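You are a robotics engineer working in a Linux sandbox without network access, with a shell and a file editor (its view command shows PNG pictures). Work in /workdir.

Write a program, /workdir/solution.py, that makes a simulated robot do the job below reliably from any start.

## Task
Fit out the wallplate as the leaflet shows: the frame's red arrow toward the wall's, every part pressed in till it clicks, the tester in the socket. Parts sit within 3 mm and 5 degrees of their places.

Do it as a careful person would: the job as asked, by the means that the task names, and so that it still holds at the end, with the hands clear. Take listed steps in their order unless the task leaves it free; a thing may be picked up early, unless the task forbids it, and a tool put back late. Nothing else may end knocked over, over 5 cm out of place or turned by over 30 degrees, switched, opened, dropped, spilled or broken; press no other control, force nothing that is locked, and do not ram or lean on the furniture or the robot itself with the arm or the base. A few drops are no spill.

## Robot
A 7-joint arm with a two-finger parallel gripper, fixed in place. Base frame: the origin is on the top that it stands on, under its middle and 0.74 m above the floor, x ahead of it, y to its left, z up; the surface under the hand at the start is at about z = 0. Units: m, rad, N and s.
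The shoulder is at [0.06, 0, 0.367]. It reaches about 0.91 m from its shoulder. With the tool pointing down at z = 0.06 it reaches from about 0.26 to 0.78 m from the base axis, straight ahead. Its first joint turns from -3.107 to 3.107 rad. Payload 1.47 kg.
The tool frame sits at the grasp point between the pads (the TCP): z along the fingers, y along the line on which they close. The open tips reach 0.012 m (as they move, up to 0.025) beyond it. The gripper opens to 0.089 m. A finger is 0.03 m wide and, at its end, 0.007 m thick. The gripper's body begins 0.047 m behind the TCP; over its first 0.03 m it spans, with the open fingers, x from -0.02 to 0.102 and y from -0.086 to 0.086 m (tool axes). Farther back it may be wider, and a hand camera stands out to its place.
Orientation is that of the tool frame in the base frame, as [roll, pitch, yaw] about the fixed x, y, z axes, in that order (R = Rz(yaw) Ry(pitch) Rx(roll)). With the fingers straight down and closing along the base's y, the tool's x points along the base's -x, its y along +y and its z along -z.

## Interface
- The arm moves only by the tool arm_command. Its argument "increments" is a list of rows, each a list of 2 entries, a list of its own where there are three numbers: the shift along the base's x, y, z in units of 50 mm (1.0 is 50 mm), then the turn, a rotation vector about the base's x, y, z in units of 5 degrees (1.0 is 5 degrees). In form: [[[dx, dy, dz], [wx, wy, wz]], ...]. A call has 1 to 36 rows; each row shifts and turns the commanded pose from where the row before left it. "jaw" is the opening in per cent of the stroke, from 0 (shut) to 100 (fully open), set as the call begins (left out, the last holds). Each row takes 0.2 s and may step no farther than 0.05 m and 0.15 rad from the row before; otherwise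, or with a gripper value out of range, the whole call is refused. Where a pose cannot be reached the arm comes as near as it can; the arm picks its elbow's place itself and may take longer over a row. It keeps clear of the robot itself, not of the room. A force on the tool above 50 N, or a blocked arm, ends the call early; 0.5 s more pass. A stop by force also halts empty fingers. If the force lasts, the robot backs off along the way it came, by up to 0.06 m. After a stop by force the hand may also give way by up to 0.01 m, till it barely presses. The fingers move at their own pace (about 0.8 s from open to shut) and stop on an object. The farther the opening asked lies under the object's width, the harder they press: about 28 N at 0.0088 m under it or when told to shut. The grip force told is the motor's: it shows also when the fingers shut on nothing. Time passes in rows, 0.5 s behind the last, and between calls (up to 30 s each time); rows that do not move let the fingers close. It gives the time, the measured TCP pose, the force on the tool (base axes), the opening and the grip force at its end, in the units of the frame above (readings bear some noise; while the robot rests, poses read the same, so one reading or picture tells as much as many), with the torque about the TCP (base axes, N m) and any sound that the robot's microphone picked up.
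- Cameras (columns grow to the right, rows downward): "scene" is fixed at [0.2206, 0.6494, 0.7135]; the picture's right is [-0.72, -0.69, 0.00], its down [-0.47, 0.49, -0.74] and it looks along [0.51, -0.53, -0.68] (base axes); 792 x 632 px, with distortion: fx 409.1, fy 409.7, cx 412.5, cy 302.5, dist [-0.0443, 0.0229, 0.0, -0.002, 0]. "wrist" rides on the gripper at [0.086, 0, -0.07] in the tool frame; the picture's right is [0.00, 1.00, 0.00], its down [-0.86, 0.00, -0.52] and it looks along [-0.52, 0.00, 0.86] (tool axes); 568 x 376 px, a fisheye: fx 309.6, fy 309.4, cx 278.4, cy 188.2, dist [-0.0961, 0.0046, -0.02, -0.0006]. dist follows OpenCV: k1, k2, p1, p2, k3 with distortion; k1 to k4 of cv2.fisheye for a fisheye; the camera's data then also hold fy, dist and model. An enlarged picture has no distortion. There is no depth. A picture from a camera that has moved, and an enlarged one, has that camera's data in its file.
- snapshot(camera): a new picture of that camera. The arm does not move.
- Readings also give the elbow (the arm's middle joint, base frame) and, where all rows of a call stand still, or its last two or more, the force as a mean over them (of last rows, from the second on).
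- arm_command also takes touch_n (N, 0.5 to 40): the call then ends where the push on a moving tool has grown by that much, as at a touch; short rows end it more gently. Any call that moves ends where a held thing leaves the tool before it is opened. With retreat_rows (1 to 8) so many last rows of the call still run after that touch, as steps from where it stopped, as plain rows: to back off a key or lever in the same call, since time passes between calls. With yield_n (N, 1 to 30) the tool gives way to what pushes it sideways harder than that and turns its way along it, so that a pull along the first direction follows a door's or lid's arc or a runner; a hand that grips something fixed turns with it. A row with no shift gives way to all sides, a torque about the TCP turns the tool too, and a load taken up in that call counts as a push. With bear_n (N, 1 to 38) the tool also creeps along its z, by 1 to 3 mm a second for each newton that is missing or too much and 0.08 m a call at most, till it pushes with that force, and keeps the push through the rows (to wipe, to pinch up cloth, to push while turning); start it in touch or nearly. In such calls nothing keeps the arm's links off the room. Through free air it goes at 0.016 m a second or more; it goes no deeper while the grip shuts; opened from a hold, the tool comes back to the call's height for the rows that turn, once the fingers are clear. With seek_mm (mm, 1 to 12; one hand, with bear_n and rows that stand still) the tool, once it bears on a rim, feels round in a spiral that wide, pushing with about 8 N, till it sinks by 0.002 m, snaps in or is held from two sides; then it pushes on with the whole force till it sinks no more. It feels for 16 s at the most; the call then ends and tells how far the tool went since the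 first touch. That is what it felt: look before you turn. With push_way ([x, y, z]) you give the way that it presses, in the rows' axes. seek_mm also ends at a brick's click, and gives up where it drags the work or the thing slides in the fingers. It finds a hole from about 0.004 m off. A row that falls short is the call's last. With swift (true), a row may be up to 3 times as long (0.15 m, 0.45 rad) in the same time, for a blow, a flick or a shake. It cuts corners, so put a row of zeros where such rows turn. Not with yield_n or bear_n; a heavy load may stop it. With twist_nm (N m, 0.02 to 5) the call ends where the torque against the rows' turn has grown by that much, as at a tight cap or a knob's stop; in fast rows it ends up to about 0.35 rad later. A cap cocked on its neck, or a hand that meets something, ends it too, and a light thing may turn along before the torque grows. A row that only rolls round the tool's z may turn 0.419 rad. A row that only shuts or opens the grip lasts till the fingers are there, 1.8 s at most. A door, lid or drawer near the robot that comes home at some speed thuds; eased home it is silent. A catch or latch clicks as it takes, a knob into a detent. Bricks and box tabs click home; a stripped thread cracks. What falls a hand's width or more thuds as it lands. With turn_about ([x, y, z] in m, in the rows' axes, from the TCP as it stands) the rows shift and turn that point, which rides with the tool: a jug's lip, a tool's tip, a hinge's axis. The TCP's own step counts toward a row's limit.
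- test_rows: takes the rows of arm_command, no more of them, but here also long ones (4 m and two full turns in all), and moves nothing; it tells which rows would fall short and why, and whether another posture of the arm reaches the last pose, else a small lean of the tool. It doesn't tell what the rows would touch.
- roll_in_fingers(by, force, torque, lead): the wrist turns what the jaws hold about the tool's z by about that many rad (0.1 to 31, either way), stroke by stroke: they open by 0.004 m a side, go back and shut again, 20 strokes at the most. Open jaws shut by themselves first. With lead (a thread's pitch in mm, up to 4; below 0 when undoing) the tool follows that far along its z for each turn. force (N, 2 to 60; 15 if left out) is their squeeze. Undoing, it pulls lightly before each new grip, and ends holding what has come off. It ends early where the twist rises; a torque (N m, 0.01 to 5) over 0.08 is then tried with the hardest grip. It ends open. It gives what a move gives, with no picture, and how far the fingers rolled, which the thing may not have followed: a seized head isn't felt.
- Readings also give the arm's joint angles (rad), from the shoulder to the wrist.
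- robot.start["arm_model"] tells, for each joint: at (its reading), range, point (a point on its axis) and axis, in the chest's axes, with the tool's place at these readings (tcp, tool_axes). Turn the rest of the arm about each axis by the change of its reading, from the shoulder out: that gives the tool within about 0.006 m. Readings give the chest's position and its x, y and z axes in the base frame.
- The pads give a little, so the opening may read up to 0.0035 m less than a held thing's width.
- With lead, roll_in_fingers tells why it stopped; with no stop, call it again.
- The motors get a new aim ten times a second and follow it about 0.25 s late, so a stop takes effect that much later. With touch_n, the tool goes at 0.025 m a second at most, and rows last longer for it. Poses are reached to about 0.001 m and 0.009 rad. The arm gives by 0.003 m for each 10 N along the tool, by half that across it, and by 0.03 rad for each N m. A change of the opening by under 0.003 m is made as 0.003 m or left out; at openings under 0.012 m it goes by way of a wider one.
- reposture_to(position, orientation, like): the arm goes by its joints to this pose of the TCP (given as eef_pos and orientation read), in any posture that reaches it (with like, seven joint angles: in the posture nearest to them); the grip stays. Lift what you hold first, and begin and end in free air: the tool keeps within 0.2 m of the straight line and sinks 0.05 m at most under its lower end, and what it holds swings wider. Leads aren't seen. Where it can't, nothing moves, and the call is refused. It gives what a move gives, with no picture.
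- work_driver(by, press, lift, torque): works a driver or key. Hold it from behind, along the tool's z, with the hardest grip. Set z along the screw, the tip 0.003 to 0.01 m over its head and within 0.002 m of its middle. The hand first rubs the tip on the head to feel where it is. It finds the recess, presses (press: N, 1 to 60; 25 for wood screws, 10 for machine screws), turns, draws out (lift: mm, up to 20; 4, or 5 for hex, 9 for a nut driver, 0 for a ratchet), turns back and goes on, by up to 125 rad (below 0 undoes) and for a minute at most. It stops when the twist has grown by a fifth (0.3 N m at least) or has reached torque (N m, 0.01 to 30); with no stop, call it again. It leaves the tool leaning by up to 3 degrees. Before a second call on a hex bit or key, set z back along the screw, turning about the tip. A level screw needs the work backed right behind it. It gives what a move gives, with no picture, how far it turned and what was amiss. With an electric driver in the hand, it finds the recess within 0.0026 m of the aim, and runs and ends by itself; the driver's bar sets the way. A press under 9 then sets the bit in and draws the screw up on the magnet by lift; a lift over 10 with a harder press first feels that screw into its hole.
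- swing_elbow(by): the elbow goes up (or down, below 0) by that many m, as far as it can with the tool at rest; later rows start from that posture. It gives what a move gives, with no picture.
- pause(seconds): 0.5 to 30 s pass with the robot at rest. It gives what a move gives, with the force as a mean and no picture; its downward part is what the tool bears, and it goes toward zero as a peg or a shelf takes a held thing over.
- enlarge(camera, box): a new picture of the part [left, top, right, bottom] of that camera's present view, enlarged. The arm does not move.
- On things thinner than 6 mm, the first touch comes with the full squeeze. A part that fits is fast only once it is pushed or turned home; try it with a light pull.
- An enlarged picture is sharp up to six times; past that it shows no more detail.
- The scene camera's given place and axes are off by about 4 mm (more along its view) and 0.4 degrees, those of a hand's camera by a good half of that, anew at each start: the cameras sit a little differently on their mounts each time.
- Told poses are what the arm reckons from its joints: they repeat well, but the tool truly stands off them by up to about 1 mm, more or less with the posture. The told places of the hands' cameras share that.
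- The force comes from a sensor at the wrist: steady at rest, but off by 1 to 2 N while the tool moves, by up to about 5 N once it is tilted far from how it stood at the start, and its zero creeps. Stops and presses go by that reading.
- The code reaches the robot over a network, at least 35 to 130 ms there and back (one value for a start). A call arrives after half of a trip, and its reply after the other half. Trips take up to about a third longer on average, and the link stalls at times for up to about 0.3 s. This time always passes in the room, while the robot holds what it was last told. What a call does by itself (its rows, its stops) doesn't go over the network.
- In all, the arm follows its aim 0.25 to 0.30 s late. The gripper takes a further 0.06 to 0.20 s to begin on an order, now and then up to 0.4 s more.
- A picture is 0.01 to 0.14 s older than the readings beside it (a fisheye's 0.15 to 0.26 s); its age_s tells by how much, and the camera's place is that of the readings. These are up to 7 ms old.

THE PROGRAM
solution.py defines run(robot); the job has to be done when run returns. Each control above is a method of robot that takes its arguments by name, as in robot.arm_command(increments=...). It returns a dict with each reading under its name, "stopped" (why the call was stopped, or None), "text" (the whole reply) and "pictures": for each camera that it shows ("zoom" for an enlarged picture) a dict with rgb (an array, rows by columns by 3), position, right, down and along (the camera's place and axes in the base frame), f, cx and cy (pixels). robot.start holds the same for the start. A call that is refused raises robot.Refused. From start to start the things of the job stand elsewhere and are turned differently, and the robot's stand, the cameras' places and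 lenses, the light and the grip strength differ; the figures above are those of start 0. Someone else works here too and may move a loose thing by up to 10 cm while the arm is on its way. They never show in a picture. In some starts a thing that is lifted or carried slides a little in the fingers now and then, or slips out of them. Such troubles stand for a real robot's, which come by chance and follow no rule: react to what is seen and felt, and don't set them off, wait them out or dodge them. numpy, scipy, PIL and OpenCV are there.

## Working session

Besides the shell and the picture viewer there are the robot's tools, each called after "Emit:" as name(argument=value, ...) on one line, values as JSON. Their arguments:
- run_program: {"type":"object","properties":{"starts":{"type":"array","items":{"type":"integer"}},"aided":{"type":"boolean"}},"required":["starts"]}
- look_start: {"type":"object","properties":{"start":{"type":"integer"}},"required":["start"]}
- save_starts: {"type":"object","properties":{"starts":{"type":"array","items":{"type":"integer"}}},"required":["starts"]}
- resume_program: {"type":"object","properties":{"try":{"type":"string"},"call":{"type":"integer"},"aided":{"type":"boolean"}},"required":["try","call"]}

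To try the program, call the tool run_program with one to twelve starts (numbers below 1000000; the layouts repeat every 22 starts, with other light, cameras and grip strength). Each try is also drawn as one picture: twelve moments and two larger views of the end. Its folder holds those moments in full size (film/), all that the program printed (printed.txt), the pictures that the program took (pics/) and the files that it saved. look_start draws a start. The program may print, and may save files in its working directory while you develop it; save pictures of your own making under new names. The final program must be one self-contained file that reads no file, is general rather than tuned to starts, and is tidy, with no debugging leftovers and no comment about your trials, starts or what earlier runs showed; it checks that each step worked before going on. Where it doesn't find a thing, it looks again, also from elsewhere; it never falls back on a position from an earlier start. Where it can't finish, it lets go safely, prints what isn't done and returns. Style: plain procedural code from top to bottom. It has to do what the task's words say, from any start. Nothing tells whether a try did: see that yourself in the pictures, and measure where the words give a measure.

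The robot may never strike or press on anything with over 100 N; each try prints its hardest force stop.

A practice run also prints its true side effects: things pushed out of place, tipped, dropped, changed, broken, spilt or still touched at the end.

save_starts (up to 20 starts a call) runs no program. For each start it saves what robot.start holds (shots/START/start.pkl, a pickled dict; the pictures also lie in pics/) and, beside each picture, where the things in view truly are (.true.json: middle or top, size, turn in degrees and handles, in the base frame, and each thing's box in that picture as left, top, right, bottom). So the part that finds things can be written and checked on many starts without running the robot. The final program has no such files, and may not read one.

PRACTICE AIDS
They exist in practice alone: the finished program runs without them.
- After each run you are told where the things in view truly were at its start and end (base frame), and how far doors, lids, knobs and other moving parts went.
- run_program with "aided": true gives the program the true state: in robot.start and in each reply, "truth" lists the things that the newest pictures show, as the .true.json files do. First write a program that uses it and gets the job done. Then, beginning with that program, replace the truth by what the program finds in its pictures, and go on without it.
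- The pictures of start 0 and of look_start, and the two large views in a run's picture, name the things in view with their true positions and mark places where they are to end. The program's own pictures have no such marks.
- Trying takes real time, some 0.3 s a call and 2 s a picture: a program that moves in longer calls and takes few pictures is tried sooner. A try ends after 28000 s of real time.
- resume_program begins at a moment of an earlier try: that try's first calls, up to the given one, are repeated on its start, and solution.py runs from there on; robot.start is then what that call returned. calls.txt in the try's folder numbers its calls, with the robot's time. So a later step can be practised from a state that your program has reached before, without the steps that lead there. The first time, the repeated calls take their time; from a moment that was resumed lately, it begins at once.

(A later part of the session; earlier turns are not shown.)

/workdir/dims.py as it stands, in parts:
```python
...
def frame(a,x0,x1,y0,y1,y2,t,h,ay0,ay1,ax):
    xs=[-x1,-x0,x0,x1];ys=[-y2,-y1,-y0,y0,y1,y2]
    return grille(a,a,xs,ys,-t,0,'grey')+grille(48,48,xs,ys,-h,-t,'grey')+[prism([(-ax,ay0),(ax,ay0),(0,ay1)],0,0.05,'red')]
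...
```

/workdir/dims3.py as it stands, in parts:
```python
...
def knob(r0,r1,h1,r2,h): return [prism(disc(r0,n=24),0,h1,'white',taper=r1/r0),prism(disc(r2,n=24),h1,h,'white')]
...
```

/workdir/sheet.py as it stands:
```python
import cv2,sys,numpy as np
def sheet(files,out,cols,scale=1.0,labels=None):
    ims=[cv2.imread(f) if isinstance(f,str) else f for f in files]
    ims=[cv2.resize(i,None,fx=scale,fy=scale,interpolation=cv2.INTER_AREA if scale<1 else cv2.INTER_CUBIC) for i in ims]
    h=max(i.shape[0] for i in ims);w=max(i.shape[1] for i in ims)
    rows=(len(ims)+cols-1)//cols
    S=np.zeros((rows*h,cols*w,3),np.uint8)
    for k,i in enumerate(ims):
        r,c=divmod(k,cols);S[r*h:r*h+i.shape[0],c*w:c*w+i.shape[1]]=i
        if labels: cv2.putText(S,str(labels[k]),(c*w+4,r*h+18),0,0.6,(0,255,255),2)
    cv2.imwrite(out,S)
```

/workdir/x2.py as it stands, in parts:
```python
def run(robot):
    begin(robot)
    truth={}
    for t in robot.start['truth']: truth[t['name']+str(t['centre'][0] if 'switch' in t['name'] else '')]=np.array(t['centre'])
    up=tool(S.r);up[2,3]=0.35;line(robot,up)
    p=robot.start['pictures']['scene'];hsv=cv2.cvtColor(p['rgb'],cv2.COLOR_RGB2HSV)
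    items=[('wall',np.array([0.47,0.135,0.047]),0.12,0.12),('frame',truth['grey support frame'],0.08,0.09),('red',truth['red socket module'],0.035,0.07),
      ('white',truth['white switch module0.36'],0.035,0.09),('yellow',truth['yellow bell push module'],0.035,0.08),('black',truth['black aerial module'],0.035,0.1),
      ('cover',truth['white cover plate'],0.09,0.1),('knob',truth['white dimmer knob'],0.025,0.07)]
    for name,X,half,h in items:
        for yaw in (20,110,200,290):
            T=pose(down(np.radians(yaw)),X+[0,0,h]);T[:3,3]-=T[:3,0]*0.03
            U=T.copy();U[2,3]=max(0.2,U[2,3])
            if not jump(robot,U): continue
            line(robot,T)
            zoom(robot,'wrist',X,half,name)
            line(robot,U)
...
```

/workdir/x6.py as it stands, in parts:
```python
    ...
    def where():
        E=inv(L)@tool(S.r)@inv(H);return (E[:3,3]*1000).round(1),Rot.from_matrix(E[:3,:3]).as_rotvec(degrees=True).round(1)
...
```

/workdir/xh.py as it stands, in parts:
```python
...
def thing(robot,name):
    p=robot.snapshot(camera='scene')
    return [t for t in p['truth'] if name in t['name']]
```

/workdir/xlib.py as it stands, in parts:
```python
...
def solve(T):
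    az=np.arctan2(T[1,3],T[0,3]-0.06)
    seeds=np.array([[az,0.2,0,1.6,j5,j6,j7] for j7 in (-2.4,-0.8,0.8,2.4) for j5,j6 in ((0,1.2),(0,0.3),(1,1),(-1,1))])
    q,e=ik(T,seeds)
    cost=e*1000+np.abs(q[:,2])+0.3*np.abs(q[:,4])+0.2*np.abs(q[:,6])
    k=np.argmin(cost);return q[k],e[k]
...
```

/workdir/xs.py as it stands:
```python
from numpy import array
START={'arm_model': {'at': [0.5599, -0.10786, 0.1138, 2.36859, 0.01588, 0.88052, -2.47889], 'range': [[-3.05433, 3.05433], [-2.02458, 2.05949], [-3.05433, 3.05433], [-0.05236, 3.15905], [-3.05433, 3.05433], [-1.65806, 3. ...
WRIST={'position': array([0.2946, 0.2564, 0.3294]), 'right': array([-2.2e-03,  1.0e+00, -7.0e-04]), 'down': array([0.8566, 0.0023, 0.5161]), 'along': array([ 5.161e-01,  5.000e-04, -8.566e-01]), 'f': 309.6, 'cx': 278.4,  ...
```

View /workdir/tmp/c.png

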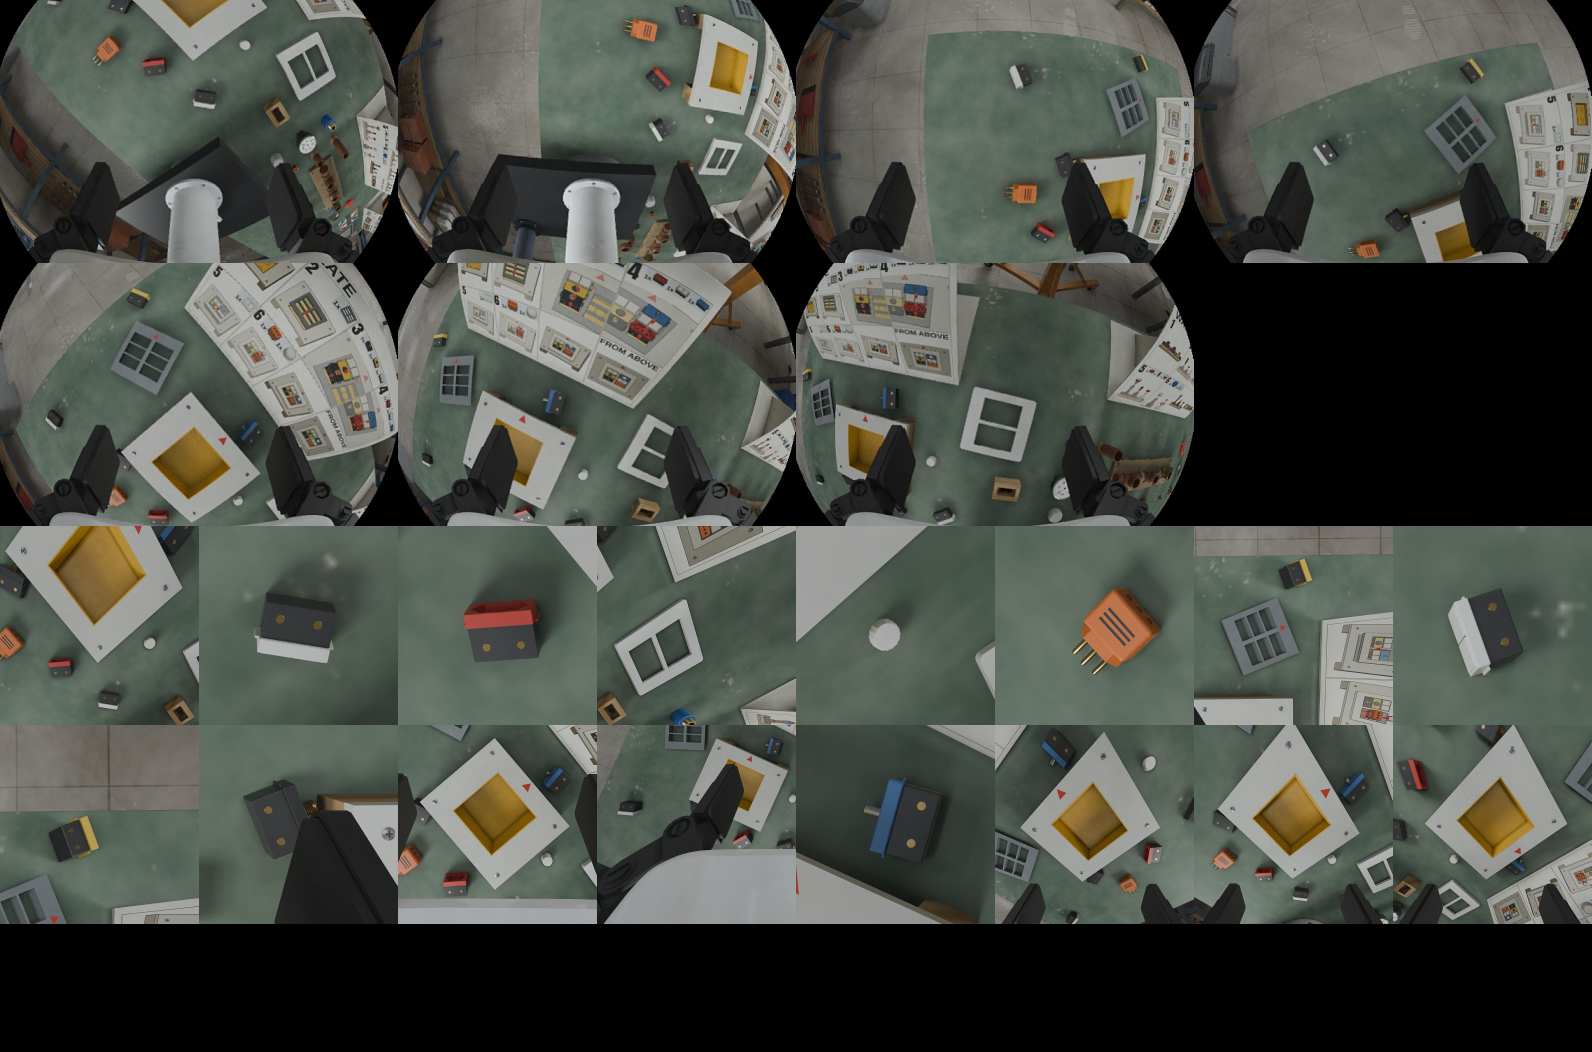

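```bash
cd /workdir && cat > s1_shapes.py <<'EOF'
"""Fits out the wallplate: frame, six modules, cover, tester and knob.

Lengths are in mm, and poses are 4 x 4 matrices in the base frame. The wall's own frame has
x to the right, y along its red arrow and z up from its face. Parts are found by matching
their shapes to the hand camera's pictures, and moves are planned over a height map.
"""
import itertools
from functools import lru_cache
from types import SimpleNamespace

import cv2
import numpy as np
from scipy.spatial import ConvexHull
from scipy.spatial.transform import Rotation


# ---------------------------------------------------------------- geometry

inverse = np.linalg.inv
UP = np.array([0.0, 0.0, 1.0])


def unit(v):
    return np.asarray(v) / np.linalg.norm(v, axis=-1, keepdims=True)


def pose(axes, place=(0, 0, 0)):
    T = np.eye(4)
    T[:3, :3], T[:3, 3] = axes, place
    return T


def shift(x=0, y=0, z=0):
    return pose(np.eye(3), (x, y, z))


def turn(x=0, y=0, z=0):
    """The turn by a rotation vector in degrees."""
    return pose(cv2.Rodrigues(np.radians([x, y, z]))[0])


def nudge(step):
    return shift(*step[:3]) @ turn(*step[3:])


def turned(T):
    """The rotation vector of a pose, in degrees."""
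    return Rotation.from_matrix(T[..., :3, :3]).as_rotvec(degrees=True)


def moved(T, points):
    return points @ np.swapaxes(T[..., :3, :3], -1, -2) + T[..., None, :3, 3]


def heading(v):
    return np.degrees(np.arctan2(v[1], v[0]))


def facing(along, across, place=(0, 0, 0)):
    """The pose with z along one direction and y as near as can be to another."""
    z = unit(along)
    x = unit(np.cross(across, z))
    return pose(np.array([x, np.cross(z, x), z]).T, place)


# ---------------------------------------------------------------- shapes

# Each paint: warmth and greenness of its colour, and its range of brightness (logs, against white).
PAINTS = {"top": (0.0, 0.105, -1.5, -0.15), "dark": (-0.02, 0.0, -2.6, -0.8), "grey": (-0.1, 0.0, -1.1, -0.2),
          "white": (0.02, 0.0, -0.5, 0.5), "red": (1.0, -0.36, -1.7, -0.2), "orange": (0.95, -0.03, -1.2, 0.1),
          "yellow": (1.1, 0.33, -1.5, 0.1), "blue": (-0.8, 0.03, -1.5, -0.2), "brass": (0.65, 0.13, -1.5, 0.3)}
PAINT = {name: i for i, name in enumerate(PAINTS)}


def solid(points, paint):
    """A convex body, by its corners, faces and edges."""
    points = np.asarray(points, float)
    hull = ConvexHull(points)
    faces = hull.equations
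    edges = [np.delete(corners, k) for i, corners in enumerate(hull.simplices)
             for k, j in enumerate(hull.neighbors[i]) if j > i and faces[i, :3] @ faces[j, :3] < 0.9999]
    return SimpleNamespace(corners=points[hull.vertices], faces=np.unique(faces.round(5) + 0.0, axis=0),
                           edges=points[np.array(edges)], paint=PAINT[paint])


def block(xs, ys, zs, paint, bevel=0):
    corners = np.array(list(itertools.product(xs, ys, zs)), float)
    inward = np.sign(corners.mean(0) - corners) * bevel
    return solid(np.vstack([corners + inward * mask for mask in 1 - np.eye(3)]), paint)


def prism(outline, zs, paint, T=np.eye(4)):
    return solid(moved(T, np.array([(x, y, z) for x, y in outline for z in zs])), paint)


def circle(radius, x=0, y=0, sides=10):
    angles = np.arange(sides) * 2 * np.pi / sides
    return np.c_[x + radius * np.cos(angles), y + radius * np.sin(angles)]


def both(half):
    return -half, half


def grille(xs, ys, zs, paint):
    """Crossed bars, which lie between the first and second of xs, the third and fourth, and so on."""
    return ([block(bar, (ys[0], ys[-1]), zs, paint) for bar in np.reshape(xs, (-1, 2))]
            + [block((xs[0], xs[-1]), bar, zs, paint) for bar in np.reshape(ys, (-1, 2))])


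def mirrored(*values):
    return [-v for v in values[::-1]] + list(values)


def shape(solids, spacing=2.0):
    """Solids packed for casting rays, with points strewn along their edges."""
    counts = [len(s.faces) for s in solids]
    edges = np.vstack([s.edges for s in solids])
    runs = edges[:, 1] - edges[:, 0]
    shares = [(np.arange(n) + 0.5) / max(n, 1) for n in (np.linalg.norm(runs, axis=1) / spacing + 0.6).astype(int)]
    edge = np.repeat(np.arange(len(edges)), [len(s) for s in shares])
    corners = np.vstack([s.corners for s in solids])
    middle = (corners.min(0) + corners.max(0)) / 2
    return SimpleNamespace(
        solids=solids, corners=corners, middle=middle, radius=np.linalg.norm(corners - middle, axis=1).max(),
        faces=np.vstack([s.faces for s in solids]).astype(np.float32), starts=np.cumsum([0] + counts),
        paints=np.array([s.paint for s in solids] + [-1]),
        marks=edges[edge, 0] + np.concatenate(shares)[:, None] * runs[edge], runs=unit(runs[edge]))


def cast(body, T, eye, rays):
    """How far rays from the eye go till they meet a body at pose T, and the paint and face that they meet."""
    eye, rays = (eye - T[:3, 3]) @ T[:3, :3], (rays @ T[:3, :3]).astype(np.float32)
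    far, paint, face = np.full(len(rays), 1e6), np.full(len(rays), -1), np.zeros(len(rays), int)
    aim = body.middle - eye
    near = np.flatnonzero((rays @ aim) ** 2 > aim @ aim - body.radius ** 2)
    slopes = body.faces[:, :3] @ rays[near].T + np.float32(1e-12)
    depths = -(body.faces @ np.append(eye, 1)).astype(np.float32)[:, None] / slopes
    entries, exits = np.where(slopes < 0, depths, -1), np.where(slopes < 0, np.inf, depths)
    for i, (a, b) in enumerate(zip(body.starts, body.starts[1:])):
        entry = entries[a:b].max(0)
        hit = (entry > 0) & (entry < exits[a:b].min(0)) & (entry < far[near])
        far[near[hit]], paint[near[hit]] = entry[hit], body.paints[i]
        face[near[hit]] = a + entries[a:b, hit].argmax(0)
    return far, paint, face


def module_shape(paint, front):
    """A module: z points out of its face, from the underside of its head."""
    screws = [prism(circle(2.6, x, -13), both(10.5), "brass", turn(x=90)) for x in both(11)]
    body = block(both(20.5), both(10.2), (-22, 0), "dark", 0 if paint == "red" else 0.6)
    tabs = [block(xs, both(6.95), (0, 1.5), paint) for xs in ((-23.45, -20), (20, 23.45))]
    head = block(both(21), both(11.8), (0, 0.5 if paint == "red" else 8.5), paint)
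    return shape([body, head] + tabs + screws + front)


def socket_front():
    rim = [prism([(sx * 21, 0), (sx * 18.2, 0), (sx * 10.8, sy * 8.6), (sx * 10.8, sy * 11.8), (sx * 21, sy * 11.8)],
                 (0, 8.5), "red") for sx in both(1) for sy in both(1)]
    rim += [block(both(21), ys, (0, 8.5), "red") for ys in ((-11.8, -8.6), (8.6, 11.8))]
    return rim + [prism(circle(2.4, x, y), (0, 0.6), "dark") for x, y in PINS]


def tester_shape():
    """The tester: z points from its nose to its lamps, and its middle pin is set off toward y."""
    nose = [(17.6, 0), (10.5, 8.05), (-10.5, 8.05), (-17.6, 0), (-10.5, -8.05), (10.5, -8.05)]
    return shape([block(both(19), both(11), (9, 45), "orange", 1.6), prism(nose, (0, 10), "orange")]
                 + [prism(circle(2, x, y, 8), (-19, 0), "brass") for x, y in PINS]
                 + [block(both(12.1), both(11.1), (z - 1, z + 1), "dark") for z in (22, 27, 32)])


def arrow(half, foot, tip):
    return prism([(-half, foot), (half, foot), (0, tip)], (-0.5, 0.05), "red")


PINS = ((-9.5, 0), (0, 3), (9.5, 0))
WALL_HEIGHT = 52.5
SHAPES = {
    "wall": shape(grille(mirrored(50, 100), mirrored(50, 85), (-12, 0), "white")
                  + grille(mirrored(48, 50), mirrored(48, 50), (-WALL_HEIGHT, 0), "yellow")
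                  + [block(both(50), both(50), (-WALL_HEIGHT, -48.5), "yellow"), arrow(7.7, 68, 82)]
                  + [block(xs, both(85), (-WALL_HEIGHT, -12), "brass") for xs in ((-100, -80), (80, 100))], 4),
    "frame": shape(grille(mirrored(4.1, 45.9, 56)[:0] + [-56, -45.9, -4.1, 4.1, 45.9, 56],
                          mirrored(10.6, 13.8, 35, 56), (-2.5, 0), "grey")
                   + grille([-47.5, -45.9, -4.1, 4.1, 45.9, 47.5], mirrored(10.6, 13.8, 35, 47.5), (-12.5, -2), "grey")
                   + [arrow(6, 40, 50)], 4),
    "cover": shape(grille([-62, -46.8, -3.1, 3.1, 46.8, 62], mirrored(37.1, 62), (-5.9, 0), "white")
                   + grille(mirrored(58, 62), mirrored(58, 62), (-11, -5), "white"), 4),
    "black": module_shape("dark", [prism(circle(4.6), (8, 17.5), "brass")]),
    "yellow": module_shape("yellow", [prism(circle(8, sides=14), (8, 9.9), "white")]),
    "white": module_shape("white", [block(both(19.7), both(9.3), (8, 9.4), "white")]),
    "red": module_shape("red", socket_front()),
    "blue": module_shape("blue", [prism(circle(3), (8, 18.5), "grey")]),
    "tester": tester_shape(),
    "knob": shape([solid([(*p, z) for r, z in ((10.1, 0), (9.8, 13), (8.8, 15)) for p in circle(r, sides=20)], "white"),
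                   prism(circle(3), (-0.1, 1), "dark")], 3),
}
MODULES = ("black", "yellow", "white", "red", "blue")


def tip_reach(gap):
    """How far the fingertips reach past the TCP at an opening."""
    return np.sqrt(55 ** 2 - (gap / 2 - 9) ** 2) - 30


@lru_cache(maxsize=None)
def hand_shape(gap):
    """The fingers (first two solids), their links and the gripper's body, in the tool frame."""
    tip, pad = tip_reach(gap), gap / 2
    knuckle_y, knuckle_z = np.interp(gap, (0, 44, 89), (52, 72, 86)), np.interp(gap, (0, 44, 89), (-40, -50, -68))
    plate = [(-16, tip - 41), (16, tip - 41), (16, tip - 2.5), (13.5, tip), (-13.5, tip), (-16, tip - 2.5)]
    link = [(pad, tip - 41), (pad + 17, tip - 32), (knuckle_y - 5, knuckle_z + 6), (knuckle_y, knuckle_z - 6),
            (40, -85), (12, -60)]
    solids = [solid([(x, side * y, z) for x, z in plate for y in (pad, pad + 6.5)], "dark") for side in both(1)]
    for side in both(1):
        solids.append(block(both(8), (side * pad, side * (pad + 13.5)), (tip - 45, tip - 7), "dark"))
        solids.append(solid([(x, side * y, z) for y, z in link for x in both(11)], "dark"))
    body = [(sx * x, sy * y, z) for x, y, z in ((24, 40, -46), (28, 52, -70), (38, 25, -110), (28, 52, -183),
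                                                (38, 25, -183)) for sx in both(1) for sy in both(1)]
    return shape(solids + [solid(body, "white"), block((-56, -30), both(16), (-118, -82), "dark")], 6)


CAMERA_BODY = shape([solid([(x, y, z) for x, z in ((110, -87), (98, -66), (75, -79), (37, -112), (37, -132))
                            for y in both(13)], "dark")], 6)
EOF
sed -i 's/grille(mirrored(4.1, 45.9, 56)\[:0\] + \[-56, -45.9, -4.1, 4.1, 45.9, 56\],/grille(mirrored(4.1, 45.9, 56),/; s/grille(\[-47.5, -45.9, -4.1, 4.1, 45.9, 47.5\], /grille(mirrored(4.1, 45.9, 47.5), /; s/grille(\[-62, -46.8, -3.1, 3.1, 46.8, 62\], /grille(mirrored(3.1, 46.8, 62), /' s1_shapes.py
python3 - <<'EOF'
import time;t=time.time()
from s1_shapes import *
print(time.time()-t,{k:(len(s.faces),len(s.marks),round(s.radius)) for k,s in SHAPES.items()},len(hand_shape(40).marks))
import pickle
from sheet import sheet
A=pickle.load(open('runs/007_start18/pics.pkl','rb'));B=pickle.load(open('runs/008_start7/pics.pkl','rb'))
sheet([p['rgb'][:,:,::-1].copy() for p in A if p['tag'] in('yellow','black')][:8]+[p['rgb'][:,:,::-1].copy() for p in B if p['tag'] in('bluelow','testerlow')]+[p['rgb'][:,:,::-1].copy() for p in A if p['tag'] in('wall',)][:4],'tmp/a.png',8,0.38)
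EOF
```

```text
0.5505502223968506 {'wall': (71, 2284, 134), 'frame': (89, 1714, 79), 'cover': (54, 1292, 88), 'black': (80, 922, 30), 'yellow': (84, 902, 28), 'white': (74, 952, 28), 'red': (124, 1164, 29), 'blue': (80, 902, 30), 'tester': (82, 1074, 38), 'knob': (54, 180, 13)} 794
```

View /workdir/tmp/a.png

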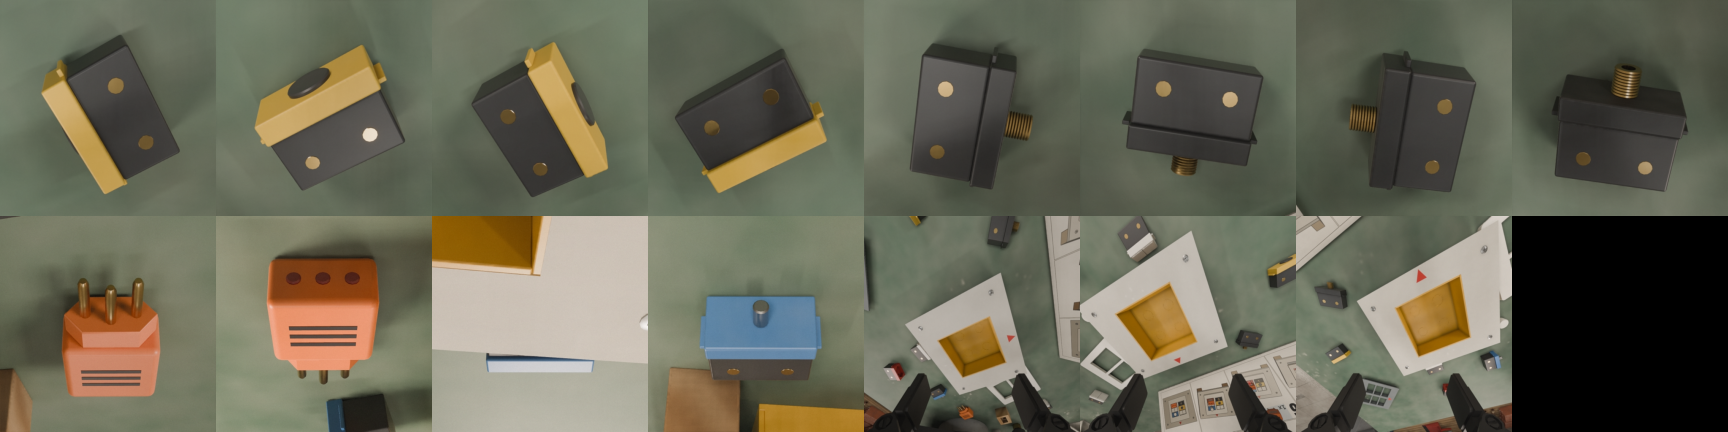

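```bash
cd /workdir && sed -i 's/(8, 9.9), "white")/(8, 9.9), "dark")/' s1_shapes.py && cat > s2_vision.py <<'EOF'


# ---------------------------------------------------------------- seeing

CAMERA = facing((-0.517, 0, 0.856), (-0.856, 0, -0.517), (86, 0, -70))
TOP_COLOUR = np.array([0.55, 0.615, 0.55])
HALF_TURN = turn(z=180)

eyes = SimpleNamespace(fix=np.eye(4), white=np.full(3, 180.0))


def picture(data, gap):
    """A picture of the hand camera, with the place that is told for it."""
    told = facing(data["along"], data["down"], 1000 * np.array(data["position"]))
    return SimpleNamespace(rgb=data["rgb"], told=told, hand=hand_shape(round(gap)), lens=data.get("dist"),
                           focus=np.array([data["f"], data.get("fy", data["f"])]),
                           centre=np.array([data["cx"], data["cy"]]))


def eye_of(pic):
    return (pic.told @ eyes.fix)[:3, 3]


def pixels(pic, points, fix=None):
    """Where points show in a picture, and whether they are inside it."""
    local = moved(inverse(pic.told @ (eyes.fix if fix is None else fix)), points)
    off = np.hypot(local[..., 0], local[..., 1]) + 1e-9
    angle = np.arctan2(off, local[..., 2])
    if pic.lens is None:
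        spread = np.tan(np.minimum(angle, 1.5))
    else:
        spread = angle * np.polyval([*pic.lens[::-1], 1], np.minimum(angle, 1.1) ** 2)
    at = local[..., :2] * (spread / off)[..., None] * pic.focus + pic.centre
    inside = (angle < 1.05) & (at > 1).all(-1) & (at < np.array(pic.rgb.shape[1::-1]) - 2).all(-1)
    return at.astype(np.float32), inside


def sample(image, at):
    return cv2.remap(image, at[..., 0], at[..., 1], cv2.INTER_LINEAR, borderMode=cv2.BORDER_REPLICATE)


def blurred(pic, sigma):
    return cv2.GaussianBlur(pic.rgb, (0, 0), sigma).astype(np.float32)


def balance_white(pic):
    """Takes the light's colour and strength from the green top."""
    rgb = blurred(pic, 2).reshape(-1, 3) + 1
    green = np.log(rgb) @ [-0.5, 1, -0.5]
    top = (green > 0.06) & (green < 0.2) & (rgb[:, 1] > np.maximum(rgb[:, 0], 50))
    if top.mean() > 0.03:
        eyes.white = np.median(rgb[top], axis=0) / TOP_COLOUR


def paint_fits(rgb):
    """How well each colour agrees with each paint, from 0 to 1."""
    logs = np.log(rgb / eyes.white.astype(np.float32) + 0.06)
    light = logs.mean(-1)
    warm, green = logs[..., 0] - logs[..., 2], logs[..., 1] - (logs[..., 0] + logs[..., 2]) / 2
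    costs = []
    for paint_warm, paint_green, dim, bright in PAINTS.values():
        chroma = np.hypot(paint_warm, paint_green)
        depth = np.clip((warm * paint_warm + green * paint_green) / chroma ** 2, 0.5, 1.6) if chroma > 0.3 else 1
        costs.append(((warm - depth * paint_warm) / (0.1 + 0.05 * chroma)) ** 2
                     + ((green - depth * paint_green) / (0.025 + 0.06 * chroma)) ** 2
                     + ((light - np.clip(light, dim, bright)) / 0.12) ** 2)
    costs = np.stack(costs, -1)
    return np.exp((costs.min(-1, keepdims=True) - costs) / 4).astype(np.float32)


def cast_all(things, eye, rays):
    """The nearest of several things along each ray: its distance, and its paint, or else the top's."""
    far, paint = np.full(len(rays), 1e6), np.full(len(rays), PAINT["top"])
    for body, T in things:
        distance, met, _ = cast(body, T, eye, rays)
        paint, far = np.where(distance < far, met, paint), np.minimum(far, distance)
    return far, paint


def behind_hand(pic, rays):
    """How far rays go till they meet the hand that took the picture."""
    return cast(pic.hand, pic.told @ inverse(CAMERA), eye_of(pic), rays)[0]


def patch(pic, centre, half, step, known):
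    """A square of rays round a point, with what a guess gains by showing each paint along each ray."""
    eye = eye_of(pic)
    reach = np.linalg.norm(centre - eye)
    axes = facing(centre - eye, pic.told[:3, 1])[:3, :3]
    line = np.arange(-round(half / step), round(half / step) + 1) * step
    points = centre + line[None, :, None] * axes[:, 0] + line[:, None, None] * axes[:, 1]
    at, inside = pixels(pic, points)
    rays = unit(points - eye)
    fits = paint_fits(sample(blurred(pic, max(0.3, 0.35 * step * pic.focus[0] / reach)), at))
    far, paint = cast_all(known, eye, rays.reshape(-1, 3))
    hidden = (far < reach - 25) | (behind_hand(pic, rays.reshape(-1, 3)) < 1e5)
    seen = inside & ~hidden.reshape(inside.shape)
    expected = np.take_along_axis(fits, paint.reshape(*seen.shape, 1), -1)
    gains = (fits - np.maximum(expected, 0.5)) * seen[..., None] * np.float32(step ** 2)
    return SimpleNamespace(eye=eye, reach=reach, step=step, rays=rays, fits=fits, gains=gains, seen=seen)


def match(pic, body, guesses, scope, step, known, plane=UP):
    """Slides each guessed pose along a plane to where its paints fit best. Gives (gain, pose), best first."""
    centre = moved(guesses[0], body.middle[None])[0]
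    view = patch(pic, centre, body.radius + scope, step, known)
    margin = round(scope / step)
    size = len(view.rays) - 2 * margin
    rays = view.rays[margin:margin + size, margin:margin + size].reshape(-1, 3)
    ahead = unit(centre - view.eye)
    paints = np.unique(body.paints[:-1])
    found = []
    for T in guesses:
        middle = moved(T, body.middle[None])[0]
        level = (middle - view.eye) @ plane
        T = shift(*(view.eye + ahead * level / (ahead @ plane) - middle)) @ T
        drawn = cast(body, T, view.eye, rays)[1].reshape(size, size)
        gain = sum(cv2.matchTemplate(view.gains[..., p], (drawn == p).astype(np.float32), cv2.TM_CCORR)
                   for p in paints)
        row, column = np.unravel_index(gain.argmax(), gain.shape)
        ray = view.rays[row + size // 2, column + size // 2]
        found.append((gain.max(), shift(*(level * (ray / (ray @ plane) - ahead / (ahead @ plane)))) @ T))
    return sorted(found, key=lambda item: -item[0])


def judge(pic, body, T, known):
    """A pose's gain, how well its paints agree with the picture, and the share of it that is in view."""
    step = max(body.radius / 50, 0.7 * np.linalg.norm(T[:3, 3] - eye_of(pic)) / pic.focus[0])
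    view = patch(pic, moved(T, body.middle[None])[0], body.radius, step, known)
    drawn = cast(body, T, view.eye, view.rays.reshape(-1, 3))[1].reshape(view.seen.shape)
    rows, columns = np.nonzero((drawn >= 0) & view.seen)
    shown = rows, columns, drawn[rows, columns]
    return view.gains[shown].sum(), view.fits[shown].sum() / (len(rows) + 1), len(rows) / (drawn >= 0).sum()


def edges_seen(pic, body, T, known):
    """The body's edge points that should show in a picture, and how plainly."""
    eye = eye_of(pic)
    rays = moved(T, body.marks) - eye
    reach = np.linalg.norm(rays, axis=1)
    aside = 0.15 * unit(np.cross(body.runs @ T[:3, :3].T, rays))
    (far1, paint1, face1), (far2, paint2, face2) = (cast(body, T, eye, unit(rays + s * aside)) for s in both(1))
    crease = (body.faces[face1, :3] * body.faces[face2, :3]).sum(1) < 0.5
    weight = np.where(paint1 != paint2, 1.0, np.where((abs(far1 - far2) > 2) | crease, 0.4, 0))
    index = np.flatnonzero((weight > 0) & (abs(np.minimum(far1, far2) - reach) < 0.9)
                           & pixels(pic, rays + eye)[1])
    cover = np.minimum(cast_all(known, eye, unit(rays[index]))[0], behind_hand(pic, unit(rays[index])))
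    index = index[cover > reach[index] - 3]
    return index, weight[index]


def find_edges(pic, image, body, T, index, scope):
    """The picture's edges beside the body's: their pixels, their normals in mm per pixel, and which are clear."""
    points = moved(T, body.marks[index])
    at = pixels(pic, points)[0]
    along = unit(pixels(pic, points + body.runs[index] @ T[:3, :3].T)[0] - at)
    across = along[:, ::-1] * np.float32([-1, 1])
    grain = np.linalg.norm(points.mean(0) - eye_of(pic)) / pic.focus[0]
    span = int(scope / grain) + 2
    steps = np.arange(-span - 2, span + 3, dtype=np.float32)
    lines = at[:, None] + steps[:, None] * across[:, None]
    profile = sum(sample(image, lines + k * along[:, None]) for k in (-2, 0, 2)) / 3
    slope = np.linalg.norm(profile[:, 2:] - profile[:, :-2], axis=2)
    before, middle, after = slope[:, :-2], slope[:, 1:-1], slope[:, 2:]
    peaks = (middle >= before) & (middle >= after) & (middle > 0.06)
    best = np.arange(len(at)), (peaks * np.sqrt(middle) * np.exp(-(steps[2:-2] / span) ** 2)).argmax(1)
    bend = before[best] - 2 * middle[best] + after[best]
    offset = steps[2:-2][best[1]] + np.clip((before[best] - after[best]) / (2 * bend - 1e-6), -1, 1)
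    return at + offset[:, None] * across, across * grain, peaks[best]


def refine(pics, body, T, known, slack, axes=np.eye(3), scopes=(2.5, 1.5, 1.0, 0.6), calibrate=False):
    """Fits a pose to the pictures' edges. Slack is how far it may shift and turn along the given axes.

    Gives the pose and the share of its outline that lies on an edge. Can fit the camera's mount as well.
    """
    pivot = pose(axes, moved(T, body.middle[None])[0])
    slack = np.array([*slack, 2, 2, 2, 0.3, 0.3, 0.3] if calibrate else slack, float)
    images = [np.log(blurred(pic, 1) + 20) for pic in pics]

    def state(x):
        return pivot @ nudge(x[:6]) @ inverse(pivot) @ T, nudge(x[6:]) if calibrate else eyes.fix

    def misses(x):
        at, fix = state(x)
        return np.concatenate([((pixels(pic, moved(at, body.marks[index]), fix)[0] - spot) * normal).sum(1)
                               for pic, index, _, spot, normal, _ in seen])

    x = np.zeros(len(slack))
    for scope in scopes:
        at, eyes.fix = state(x)
        seen = []
        for pic, image in zip(pics, images):
            index, weight = edges_seen(pic, body, at, known)
            if len(index) > 10:
                seen.append((pic, index, weight, *find_edges(pic, image, body, at, index, scope)))
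        if not seen:
            return T, 0.0
        weight, clear = (np.concatenate([entry[k] for entry in seen]) for k in (2, 5))
        miss = misses(x)
        slopes = np.array([(misses(x + 0.1 * e) - miss) / 0.1 for e in np.eye(len(x))]).T
        for _ in range(4):
            trust = 8 * weight * clear / (1 + (3 * miss / scope) ** 2) ** 2
            step = np.linalg.solve(slopes.T * trust @ slopes + np.diag(slack ** -2),
                                   -slopes.T @ (trust * miss) - x / slack ** 2)
            x, miss = x + step, miss + slopes @ step
    at, eyes.fix = state(x)
    return at, (clear & (abs(miss) < 0.5))[weight == 1].sum() / ((weight == 1).sum() + 1)


def rests(kind):
    """The ways a part can lie, the usual first, each on z = 0 with its middle over the origin."""
    tilts = {"wall": [turn()], "frame": [turn()], "cover": [turn()], "knob": [turn(), turn(x=180), turn(x=91)],
             "tester": [turn(x=90), turn(y=90), turn(x=180)]}.get(kind)
    if tilts is None:
        tilts = [turn(x=85.5), turn(), turn(y=82.4), turn(y=151) if kind in ("black", "blue") else turn(x=180)]
    body = SHAPES[kind]
    return [shift(*-moved(T, body.middle[None])[0, :2], -moved(T, body.corners)[:, 2].min()) @ T for T in tilts]


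def guesses_at(kind, place, ways):
    """A part's poses at a place, in the given ways of lying and all round."""
    def headings(rest):
        if abs(rest[2, 2]) < 0.99:
            return range(0, 360, 15)
        return [0] if kind == "knob" else range(0, 180, 10)
    return [shift(*place) @ turn(z=angle) @ rest for rest in ways for angle in headings(rest)]


def right_way_round(pics, kind, T, known):
    """Of a pose and its half turn, the one that the pictures favour, and by how much."""
    gains = [sum(judge(pic, SHAPES[kind], guess, known)[0] for pic in pics) for guess in (T, T @ HALF_TURN)]
    return T if gains[0] >= gains[1] else T @ HALF_TURN, abs(gains[0] - gains[1])


def recognise(pic, kind, guesses, scope, known):
    """The best of the guessed poses of a resting part, fitted closely, and how sure it is, from 0 to 1."""
    body, results = SHAPES[kind], []
    for _, rough in match(pic, body, guesses, scope, body.radius / 20, known)[:3]:
        pivot = shift(*moved(rough, body.middle[None])[0])
        near = [pivot @ turn(z=angle) @ inverse(pivot) @ rough for angle in (0, -2.5, 2.5, -5, 5, -7.5, 7.5)]
        results.append(match(pic, body, near, body.radius / 10, body.radius / 40, known)[0])
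    T = max(results, key=lambda item: item[0])[1]
    T, outline = refine([pic], body, T, known, (5, 5, 0.03, 0.1, 0.1, 10))
    _, agreement, in_view = judge(pic, body, T, known)
    return T, outline * agreement * min(1, 2 * in_view)
EOF
cat > dev.py <<'EOF'
import os;os.environ['OPENBLAS_NUM_THREADS']='1'
import pickle,time,sys,glob,json
exec(''.join(open(f).read() for f in sorted(glob.glob('/workdir/s[0-9]_*.py'))))
from sheet import sheet
KIND={'grey support frame':'frame','white cover plate':'cover','white dimmer knob':'knob','orange socket tester':'tester','white switch module':'white','blue dimmer module':'blue','yellow bell push module':'yellow','black aerial module':'black','red socket module':'red'}
SETS=(0,3,5,8,10,11,12,13,15,18,20,21)
def load(s):
    D=pickle.load(open(f'/workdir/runs/013_start{s}/pics.pkl','rb'));D['W'][:3,3]*=1000
    P=[]
    for p in D['pics']:
        q=picture(p,p['width']*1000);q.tag=p['tag'];q.thing=p.get('thing');q.truth=p.get('truth');P.append(q)
    return D,P
def draw(pic,body,T,known=(),im=None):
    im=np.ascontiguousarray(pic.rgb[:,:,::-1]).copy() if im is None else im
    idx,w=edges_seen(pic,body,T,known)
    for a,b in zip(pixels(pic,moved(T,body.marks[idx]))[0],w): cv2.circle(im,tuple(np.round(a*16).astype(int)),24,(0,255,0) if b==1 else (255,0,255),-1,cv2.LINE_AA,4)
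    return im
COL=np.array([(0,110,0),(30,30,30),(150,120,120),(255,255,255),(0,0,255),(0,128,255),(0,255,255),(255,0,0),(60,110,150)],np.uint8)
def labels(pic): return COL[paint_fits(blurred(pic,1)).argmax(-1)]
EOF
cat > t1.py <<'EOF'
from dev import *
ims=[]
for s in (0,10,21,15):
    D,P=load(s);eyes.fix=np.eye(4)
    S=[p for p in P if p.tag=='survey'];balance_white(S[3]);print(eyes.white)
    ims+= [labels(S[0]),labels(S[4]),labels(S[6])]
sheet(ims,'tmp/a.png',3,0.9)
EOF
python3 t1.py
```

```text
[147.27272727 156.09756098 156.36363636]
[145.45454545 151.2195122  150.90909091]
[218.18181818 206.50406504 189.09090909]
[234.54545455 226.01626016 216.36363636]
```

View /workdir/tmp/a.png

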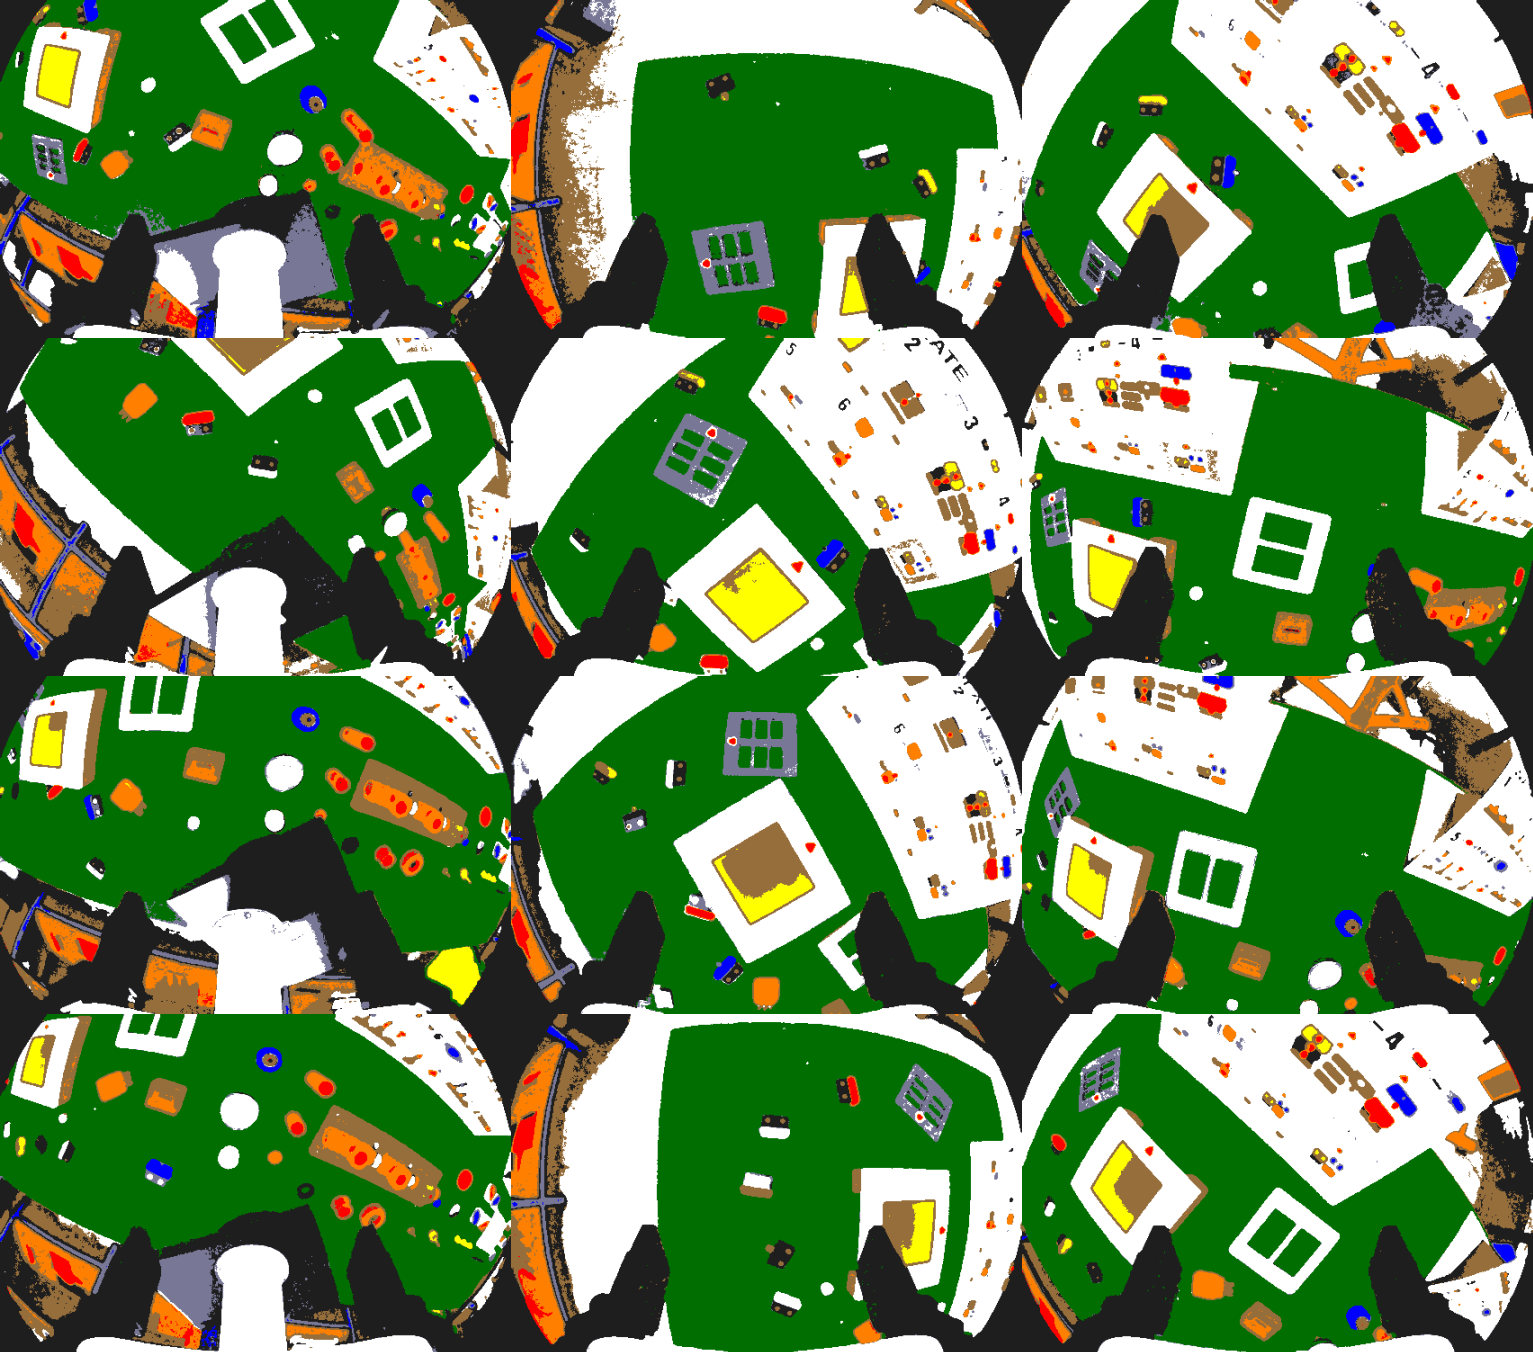

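```bash
cd /workdir && cat > t2.py <<'EOF'
from dev import *
ims=[];res={}
for s in SETS:
    D,P=load(s);eyes.fix=np.eye(4)
    S=[p for p in P if p.tag=='survey'];balance_white(S[3])
    Wp=[p for p in P if p.tag in('wall','wallnear')]
    t=time.time();W=D['W']
    W,q=recognise([p for p in P if p.tag=='wallnear'][0],'wall',[W],15,[])
    W,o=refine(Wp,SHAPES['wall'],W,[],(5,5,0.03,0.05,0.05,5),scopes=(5,3,2,1.2,0.8),calibrate=True)
    print(s,W[:3,3].round(1),turned(W).round(2),round(q,2),round(o,2),'fix',eyes.fix[:3,3].round(2),turned(eyes.fix).round(2),round(time.time()-t,1))
    known=[(SHAPES['wall'],W)];line=''
    res[s]=dict(W=W,fix=eyes.fix,white=eyes.white,parts={})
    for i,p in enumerate(P):
        if p.tag in KIND:
            k=KIND[p.tag];c=np.array(p.thing['centre'])*1000;t=time.time()
            T,q=recognise(p,k,guesses_at(k,(c[0]+4,c[1]-5,4 if c[2]>14 else 0),rests(k)[:2]),15,known)
            T,m=right_way_round([p],k,T,known)
            e=moved(T,SHAPES[k].middle[None])[0]-c;dy=(heading(T[:3,0])-p.thing['yaw']+90)%180-90
            line+=' %s %.2f %.1f %.0f°%s|'%(k[:3],q,np.hypot(*e[:2]),dy if k!='knob' else 0,' m%.0f'%m if k in('frame','tester') else '')
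            res[s]['parts'][i]=(k,T,q)
            if q<0.55: ims.append(cv2.resize(draw(p,SHAPES[k],T,known),(300,300)))
    print('   ',line,round(time.time()-t,2))
pickle.dump(res,open('tmp/res.pkl','wb'))
sheet(ims[:18],'tmp/a.png',6)
EOF
python3 t2.py
```

```text
0 [495.1 184.6  52.6] [ 5.0000e-02  1.4000e-01 -1.3505e+02] 0.94 0.87 fix [ 0.51 -0.26 -0.3 ] [-0.08 -0.2  -0.26] 0.3
     whi 0.69 1.0 -0°| red 0.91 1.9 0°| cov 0.93 1.5 0°| kno 0.85 1.1 0°| tes 0.77 1.3 -1° m23| fra 0.95 1.0 0° m117| whi 0.80 2.0 1°| bla 0.85 1.5 -0°| yel 0.91 0.6 -0°| blu 0.81 1.3 -0°| 0.26
3 [ 479.5 -269.5   52.5] [-5.0000e-02 -3.0000e-02  1.7997e+02] 0.48 0.63 fix [ 0.78 -0.99  0.86] [ 0.24 -0.08 -0.25] 0.3
     blu 0.82 1.1 -1°| cov 0.82 0.7 0°| kno 0.90 1.4 0°| tes 0.17 18.1 23° m3| fra 0.83 2.5 0° m94| yel 0.87 1.4 -0°| bla 0.88 0.3 0°| whi 0.76 0.8 0°| red 0.96 0.5 -0°| whi 0.87 1.0 -0°| 0.39
5 [495.3 113.7  52.5] [-3.0000e-01 -8.0000e-02 -1.3497e+02] 0.56 0.74 fix [-0.13 -0.62 -2.62] [-0.16  0.19 -0.23] 0.5
     whi 0.63 1.6 -0°| blu 0.61 2.2 -0°| cov 0.93 0.8 -0°| tes 0.75 0.2 0° m22| fra 0.64 1.2 -0° m88| whi 0.89 0.7 0°| yel 0.93 0.5 -0°| bla 0.92 1.3 -0°| red 0.94 1.1 0°| kno 0.89 0.4 0°| 0.17
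8 [566.  183.5  52.5] [-4.000e-02  2.000e-02 -1.352e+02] 0.35 0.63 fix [-1.64  0.44 -3.18] [0.26 0.01 0.19] 0.6
     whi 0.94 2.3 0°| cov 0.93 2.0 -0°| kno 0.93 2.7 0°| tes 0.72 2.4 -0° m54| whi 0.78 2.6 -0°| blu 0.89 0.4 -1°| yel 0.86 2.3 0°| bla 0.62 2.1 0°| red 0.82 0.9 -0°| fra 0.81 2.1 -1° m97| 0.33
10 [ 380.  -270.5   52.6] [ -0.32  -0.3  179.94] 0.85 0.74 fix [1.84 2.4  1.13] [ 0.07 -0.04 -0.21] 0.6
     whi 0.93 1.1 -0°| red 0.89 0.6 -0°| cov 0.84 0.5 -0°| kno 0.89 0.7 0°| tes 0.83 0.3 -0° m10| fra 0.72 2.3 -0° m98| whi 0.95 0.6 0°| yel 0.80 1.4 -1°| bla 0.81 0.3 -0°| blu 0.89 1.0 -0°| 0.33
11 [495.2 113.8  52.5] [-1.0000e-02  7.0000e-02 -1.3529e+02] 0.41 0.56 fix [-0.8  -1.49 -2.2 ] [ 0.   -0.07  0.31] 0.3
     whi 0.95 1.2 -1°| blu 0.94 1.7 0°| cov 0.91 1.4 0°| kno 0.89 1.8 0°| tes 0.53 8.6 -89° m0| fra 0.85 0.5 -1° m105| whi 0.82 0.7 -0°| yel 0.84 0.1 -0°| red 0.92 0.6 -0°| bla 0.89 0.7 0°| 0.43
12 [ 378.8 -271.1   52.5] [-8.0000e-02  1.6000e-01  1.7989e+02] 0.64 0.5 fix [1.81 0.34 0.15] [-0.04  0.01  0.11] 0.5
     whi 0.83 2.4 0°| whi 0.89 1.4 0°| blu 0.74 1.0 -0°| bla 0.46 2.0 -1°| cov 0.77 1.6 0°| kno 0.84 1.5 0°| tes 0.78 1.1 -0° m60| fra 0.81 0.7 0° m108| yel 0.89 1.0 -0°| red 0.88 0.9 -1°| 0.32
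13 [493.8 112.2  52.5] [ 1.200e-01 -7.000e-02 -1.347e+02] 0.5 0.52 fix [-1.52  2.84 -0.37] [-0.03  0.05 -0.04] 0.3
     whi 0.19 5.0 4°| cov 0.92 1.6 0°| kno 0.86 1.1 0°| tes 0.83 1.5 0° m8| fra 0.74 1.5 0° m88| whi 0.85 1.7 1°| blu 0.92 1.2 1°| yel 0.85 1.6 0°| bla 0.80 0.8 0°| red 0.93 0.8 1°| 0.49
15 [600.6 219.7  52.5] [ 4.0000e-02  1.6000e-01 -1.3498e+02] 0.51 0.68 fix [-0.39  1.12 -1.77] [-0.09 -0.21  0.04] 0.6
     whi 0.84 1.2 -1°| blu 0.83 0.9 -0°| kno 0.62 1.2 0°| tes 0.68 1.1 0° m6| cov 0.75 1.8 -0°| whi 0.93 0.4 -0°| yel 0.85 0.4 -0°| bla 0.83 0.7 0°| red 0.89 1.1 -0°| fra 0.68 0.5 -0° m95| 0.35
18 [423.8 112.7  52.5] [  -0.14    0.2  -134.95] 0.49 0.68 fix [-1.09 -0.58  0.06] [0.21 0.03 0.05] 0.5
     whi 0.91 3.4 0°| whi 0.87 1.1 0°| blu 0.95 2.0 -0°| red 0.91 3.3 -0°| cov 0.91 1.4 -0°| kno 0.94 2.4 0°| tes 0.81 2.1 -0° m63| fra 0.90 1.1 -0° m113| yel 0.88 0.4 1°| bla 0.90 0.6 -0°| 0.2
20 [ 479.  -219.5   52.5] [ 6.0000e-02 -3.0000e-02  1.7996e+02] 0.35 0.66 fix [0.96 2.43 4.14] [-0.07 -0.23 -0.03] 0.5
     whi 0.92 1.0 0°| blu 0.91 0.7 -0°| cov 0.92 1.5 -0°| tes 0.93 1.5 0° m7| yel 0.62 2.2 -1°| bla 0.61 2.2 -0°| kno 0.93 1.6 0°| fra 0.85 0.8 -0° m104| whi 0.89 0.9 -1°| red 0.92 1.2 -0°| 0.4
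21 [ 183.4 -494.8   52.5] [ 8.0000e-02 -1.0000e-02  1.3495e+02] 0.69 0.72 fix [ 0.4  -0.51  0.98] [-0.04  0.14  0.11] 0.3
     whi 0.89 0.5 -0°| blu 0.67 1.2 -0°| red 0.83 1.1 0°| kno 0.91 0.8 0°| tes 0.67 0.4 1° m61| cov 0.88 1.9 -1°| whi 0.86 1.5 -0°| yel 0.76 2.5 -0°| bla 0.77 1.7 0°| fra 0.73 1.8 -0° m105| 0.2
```

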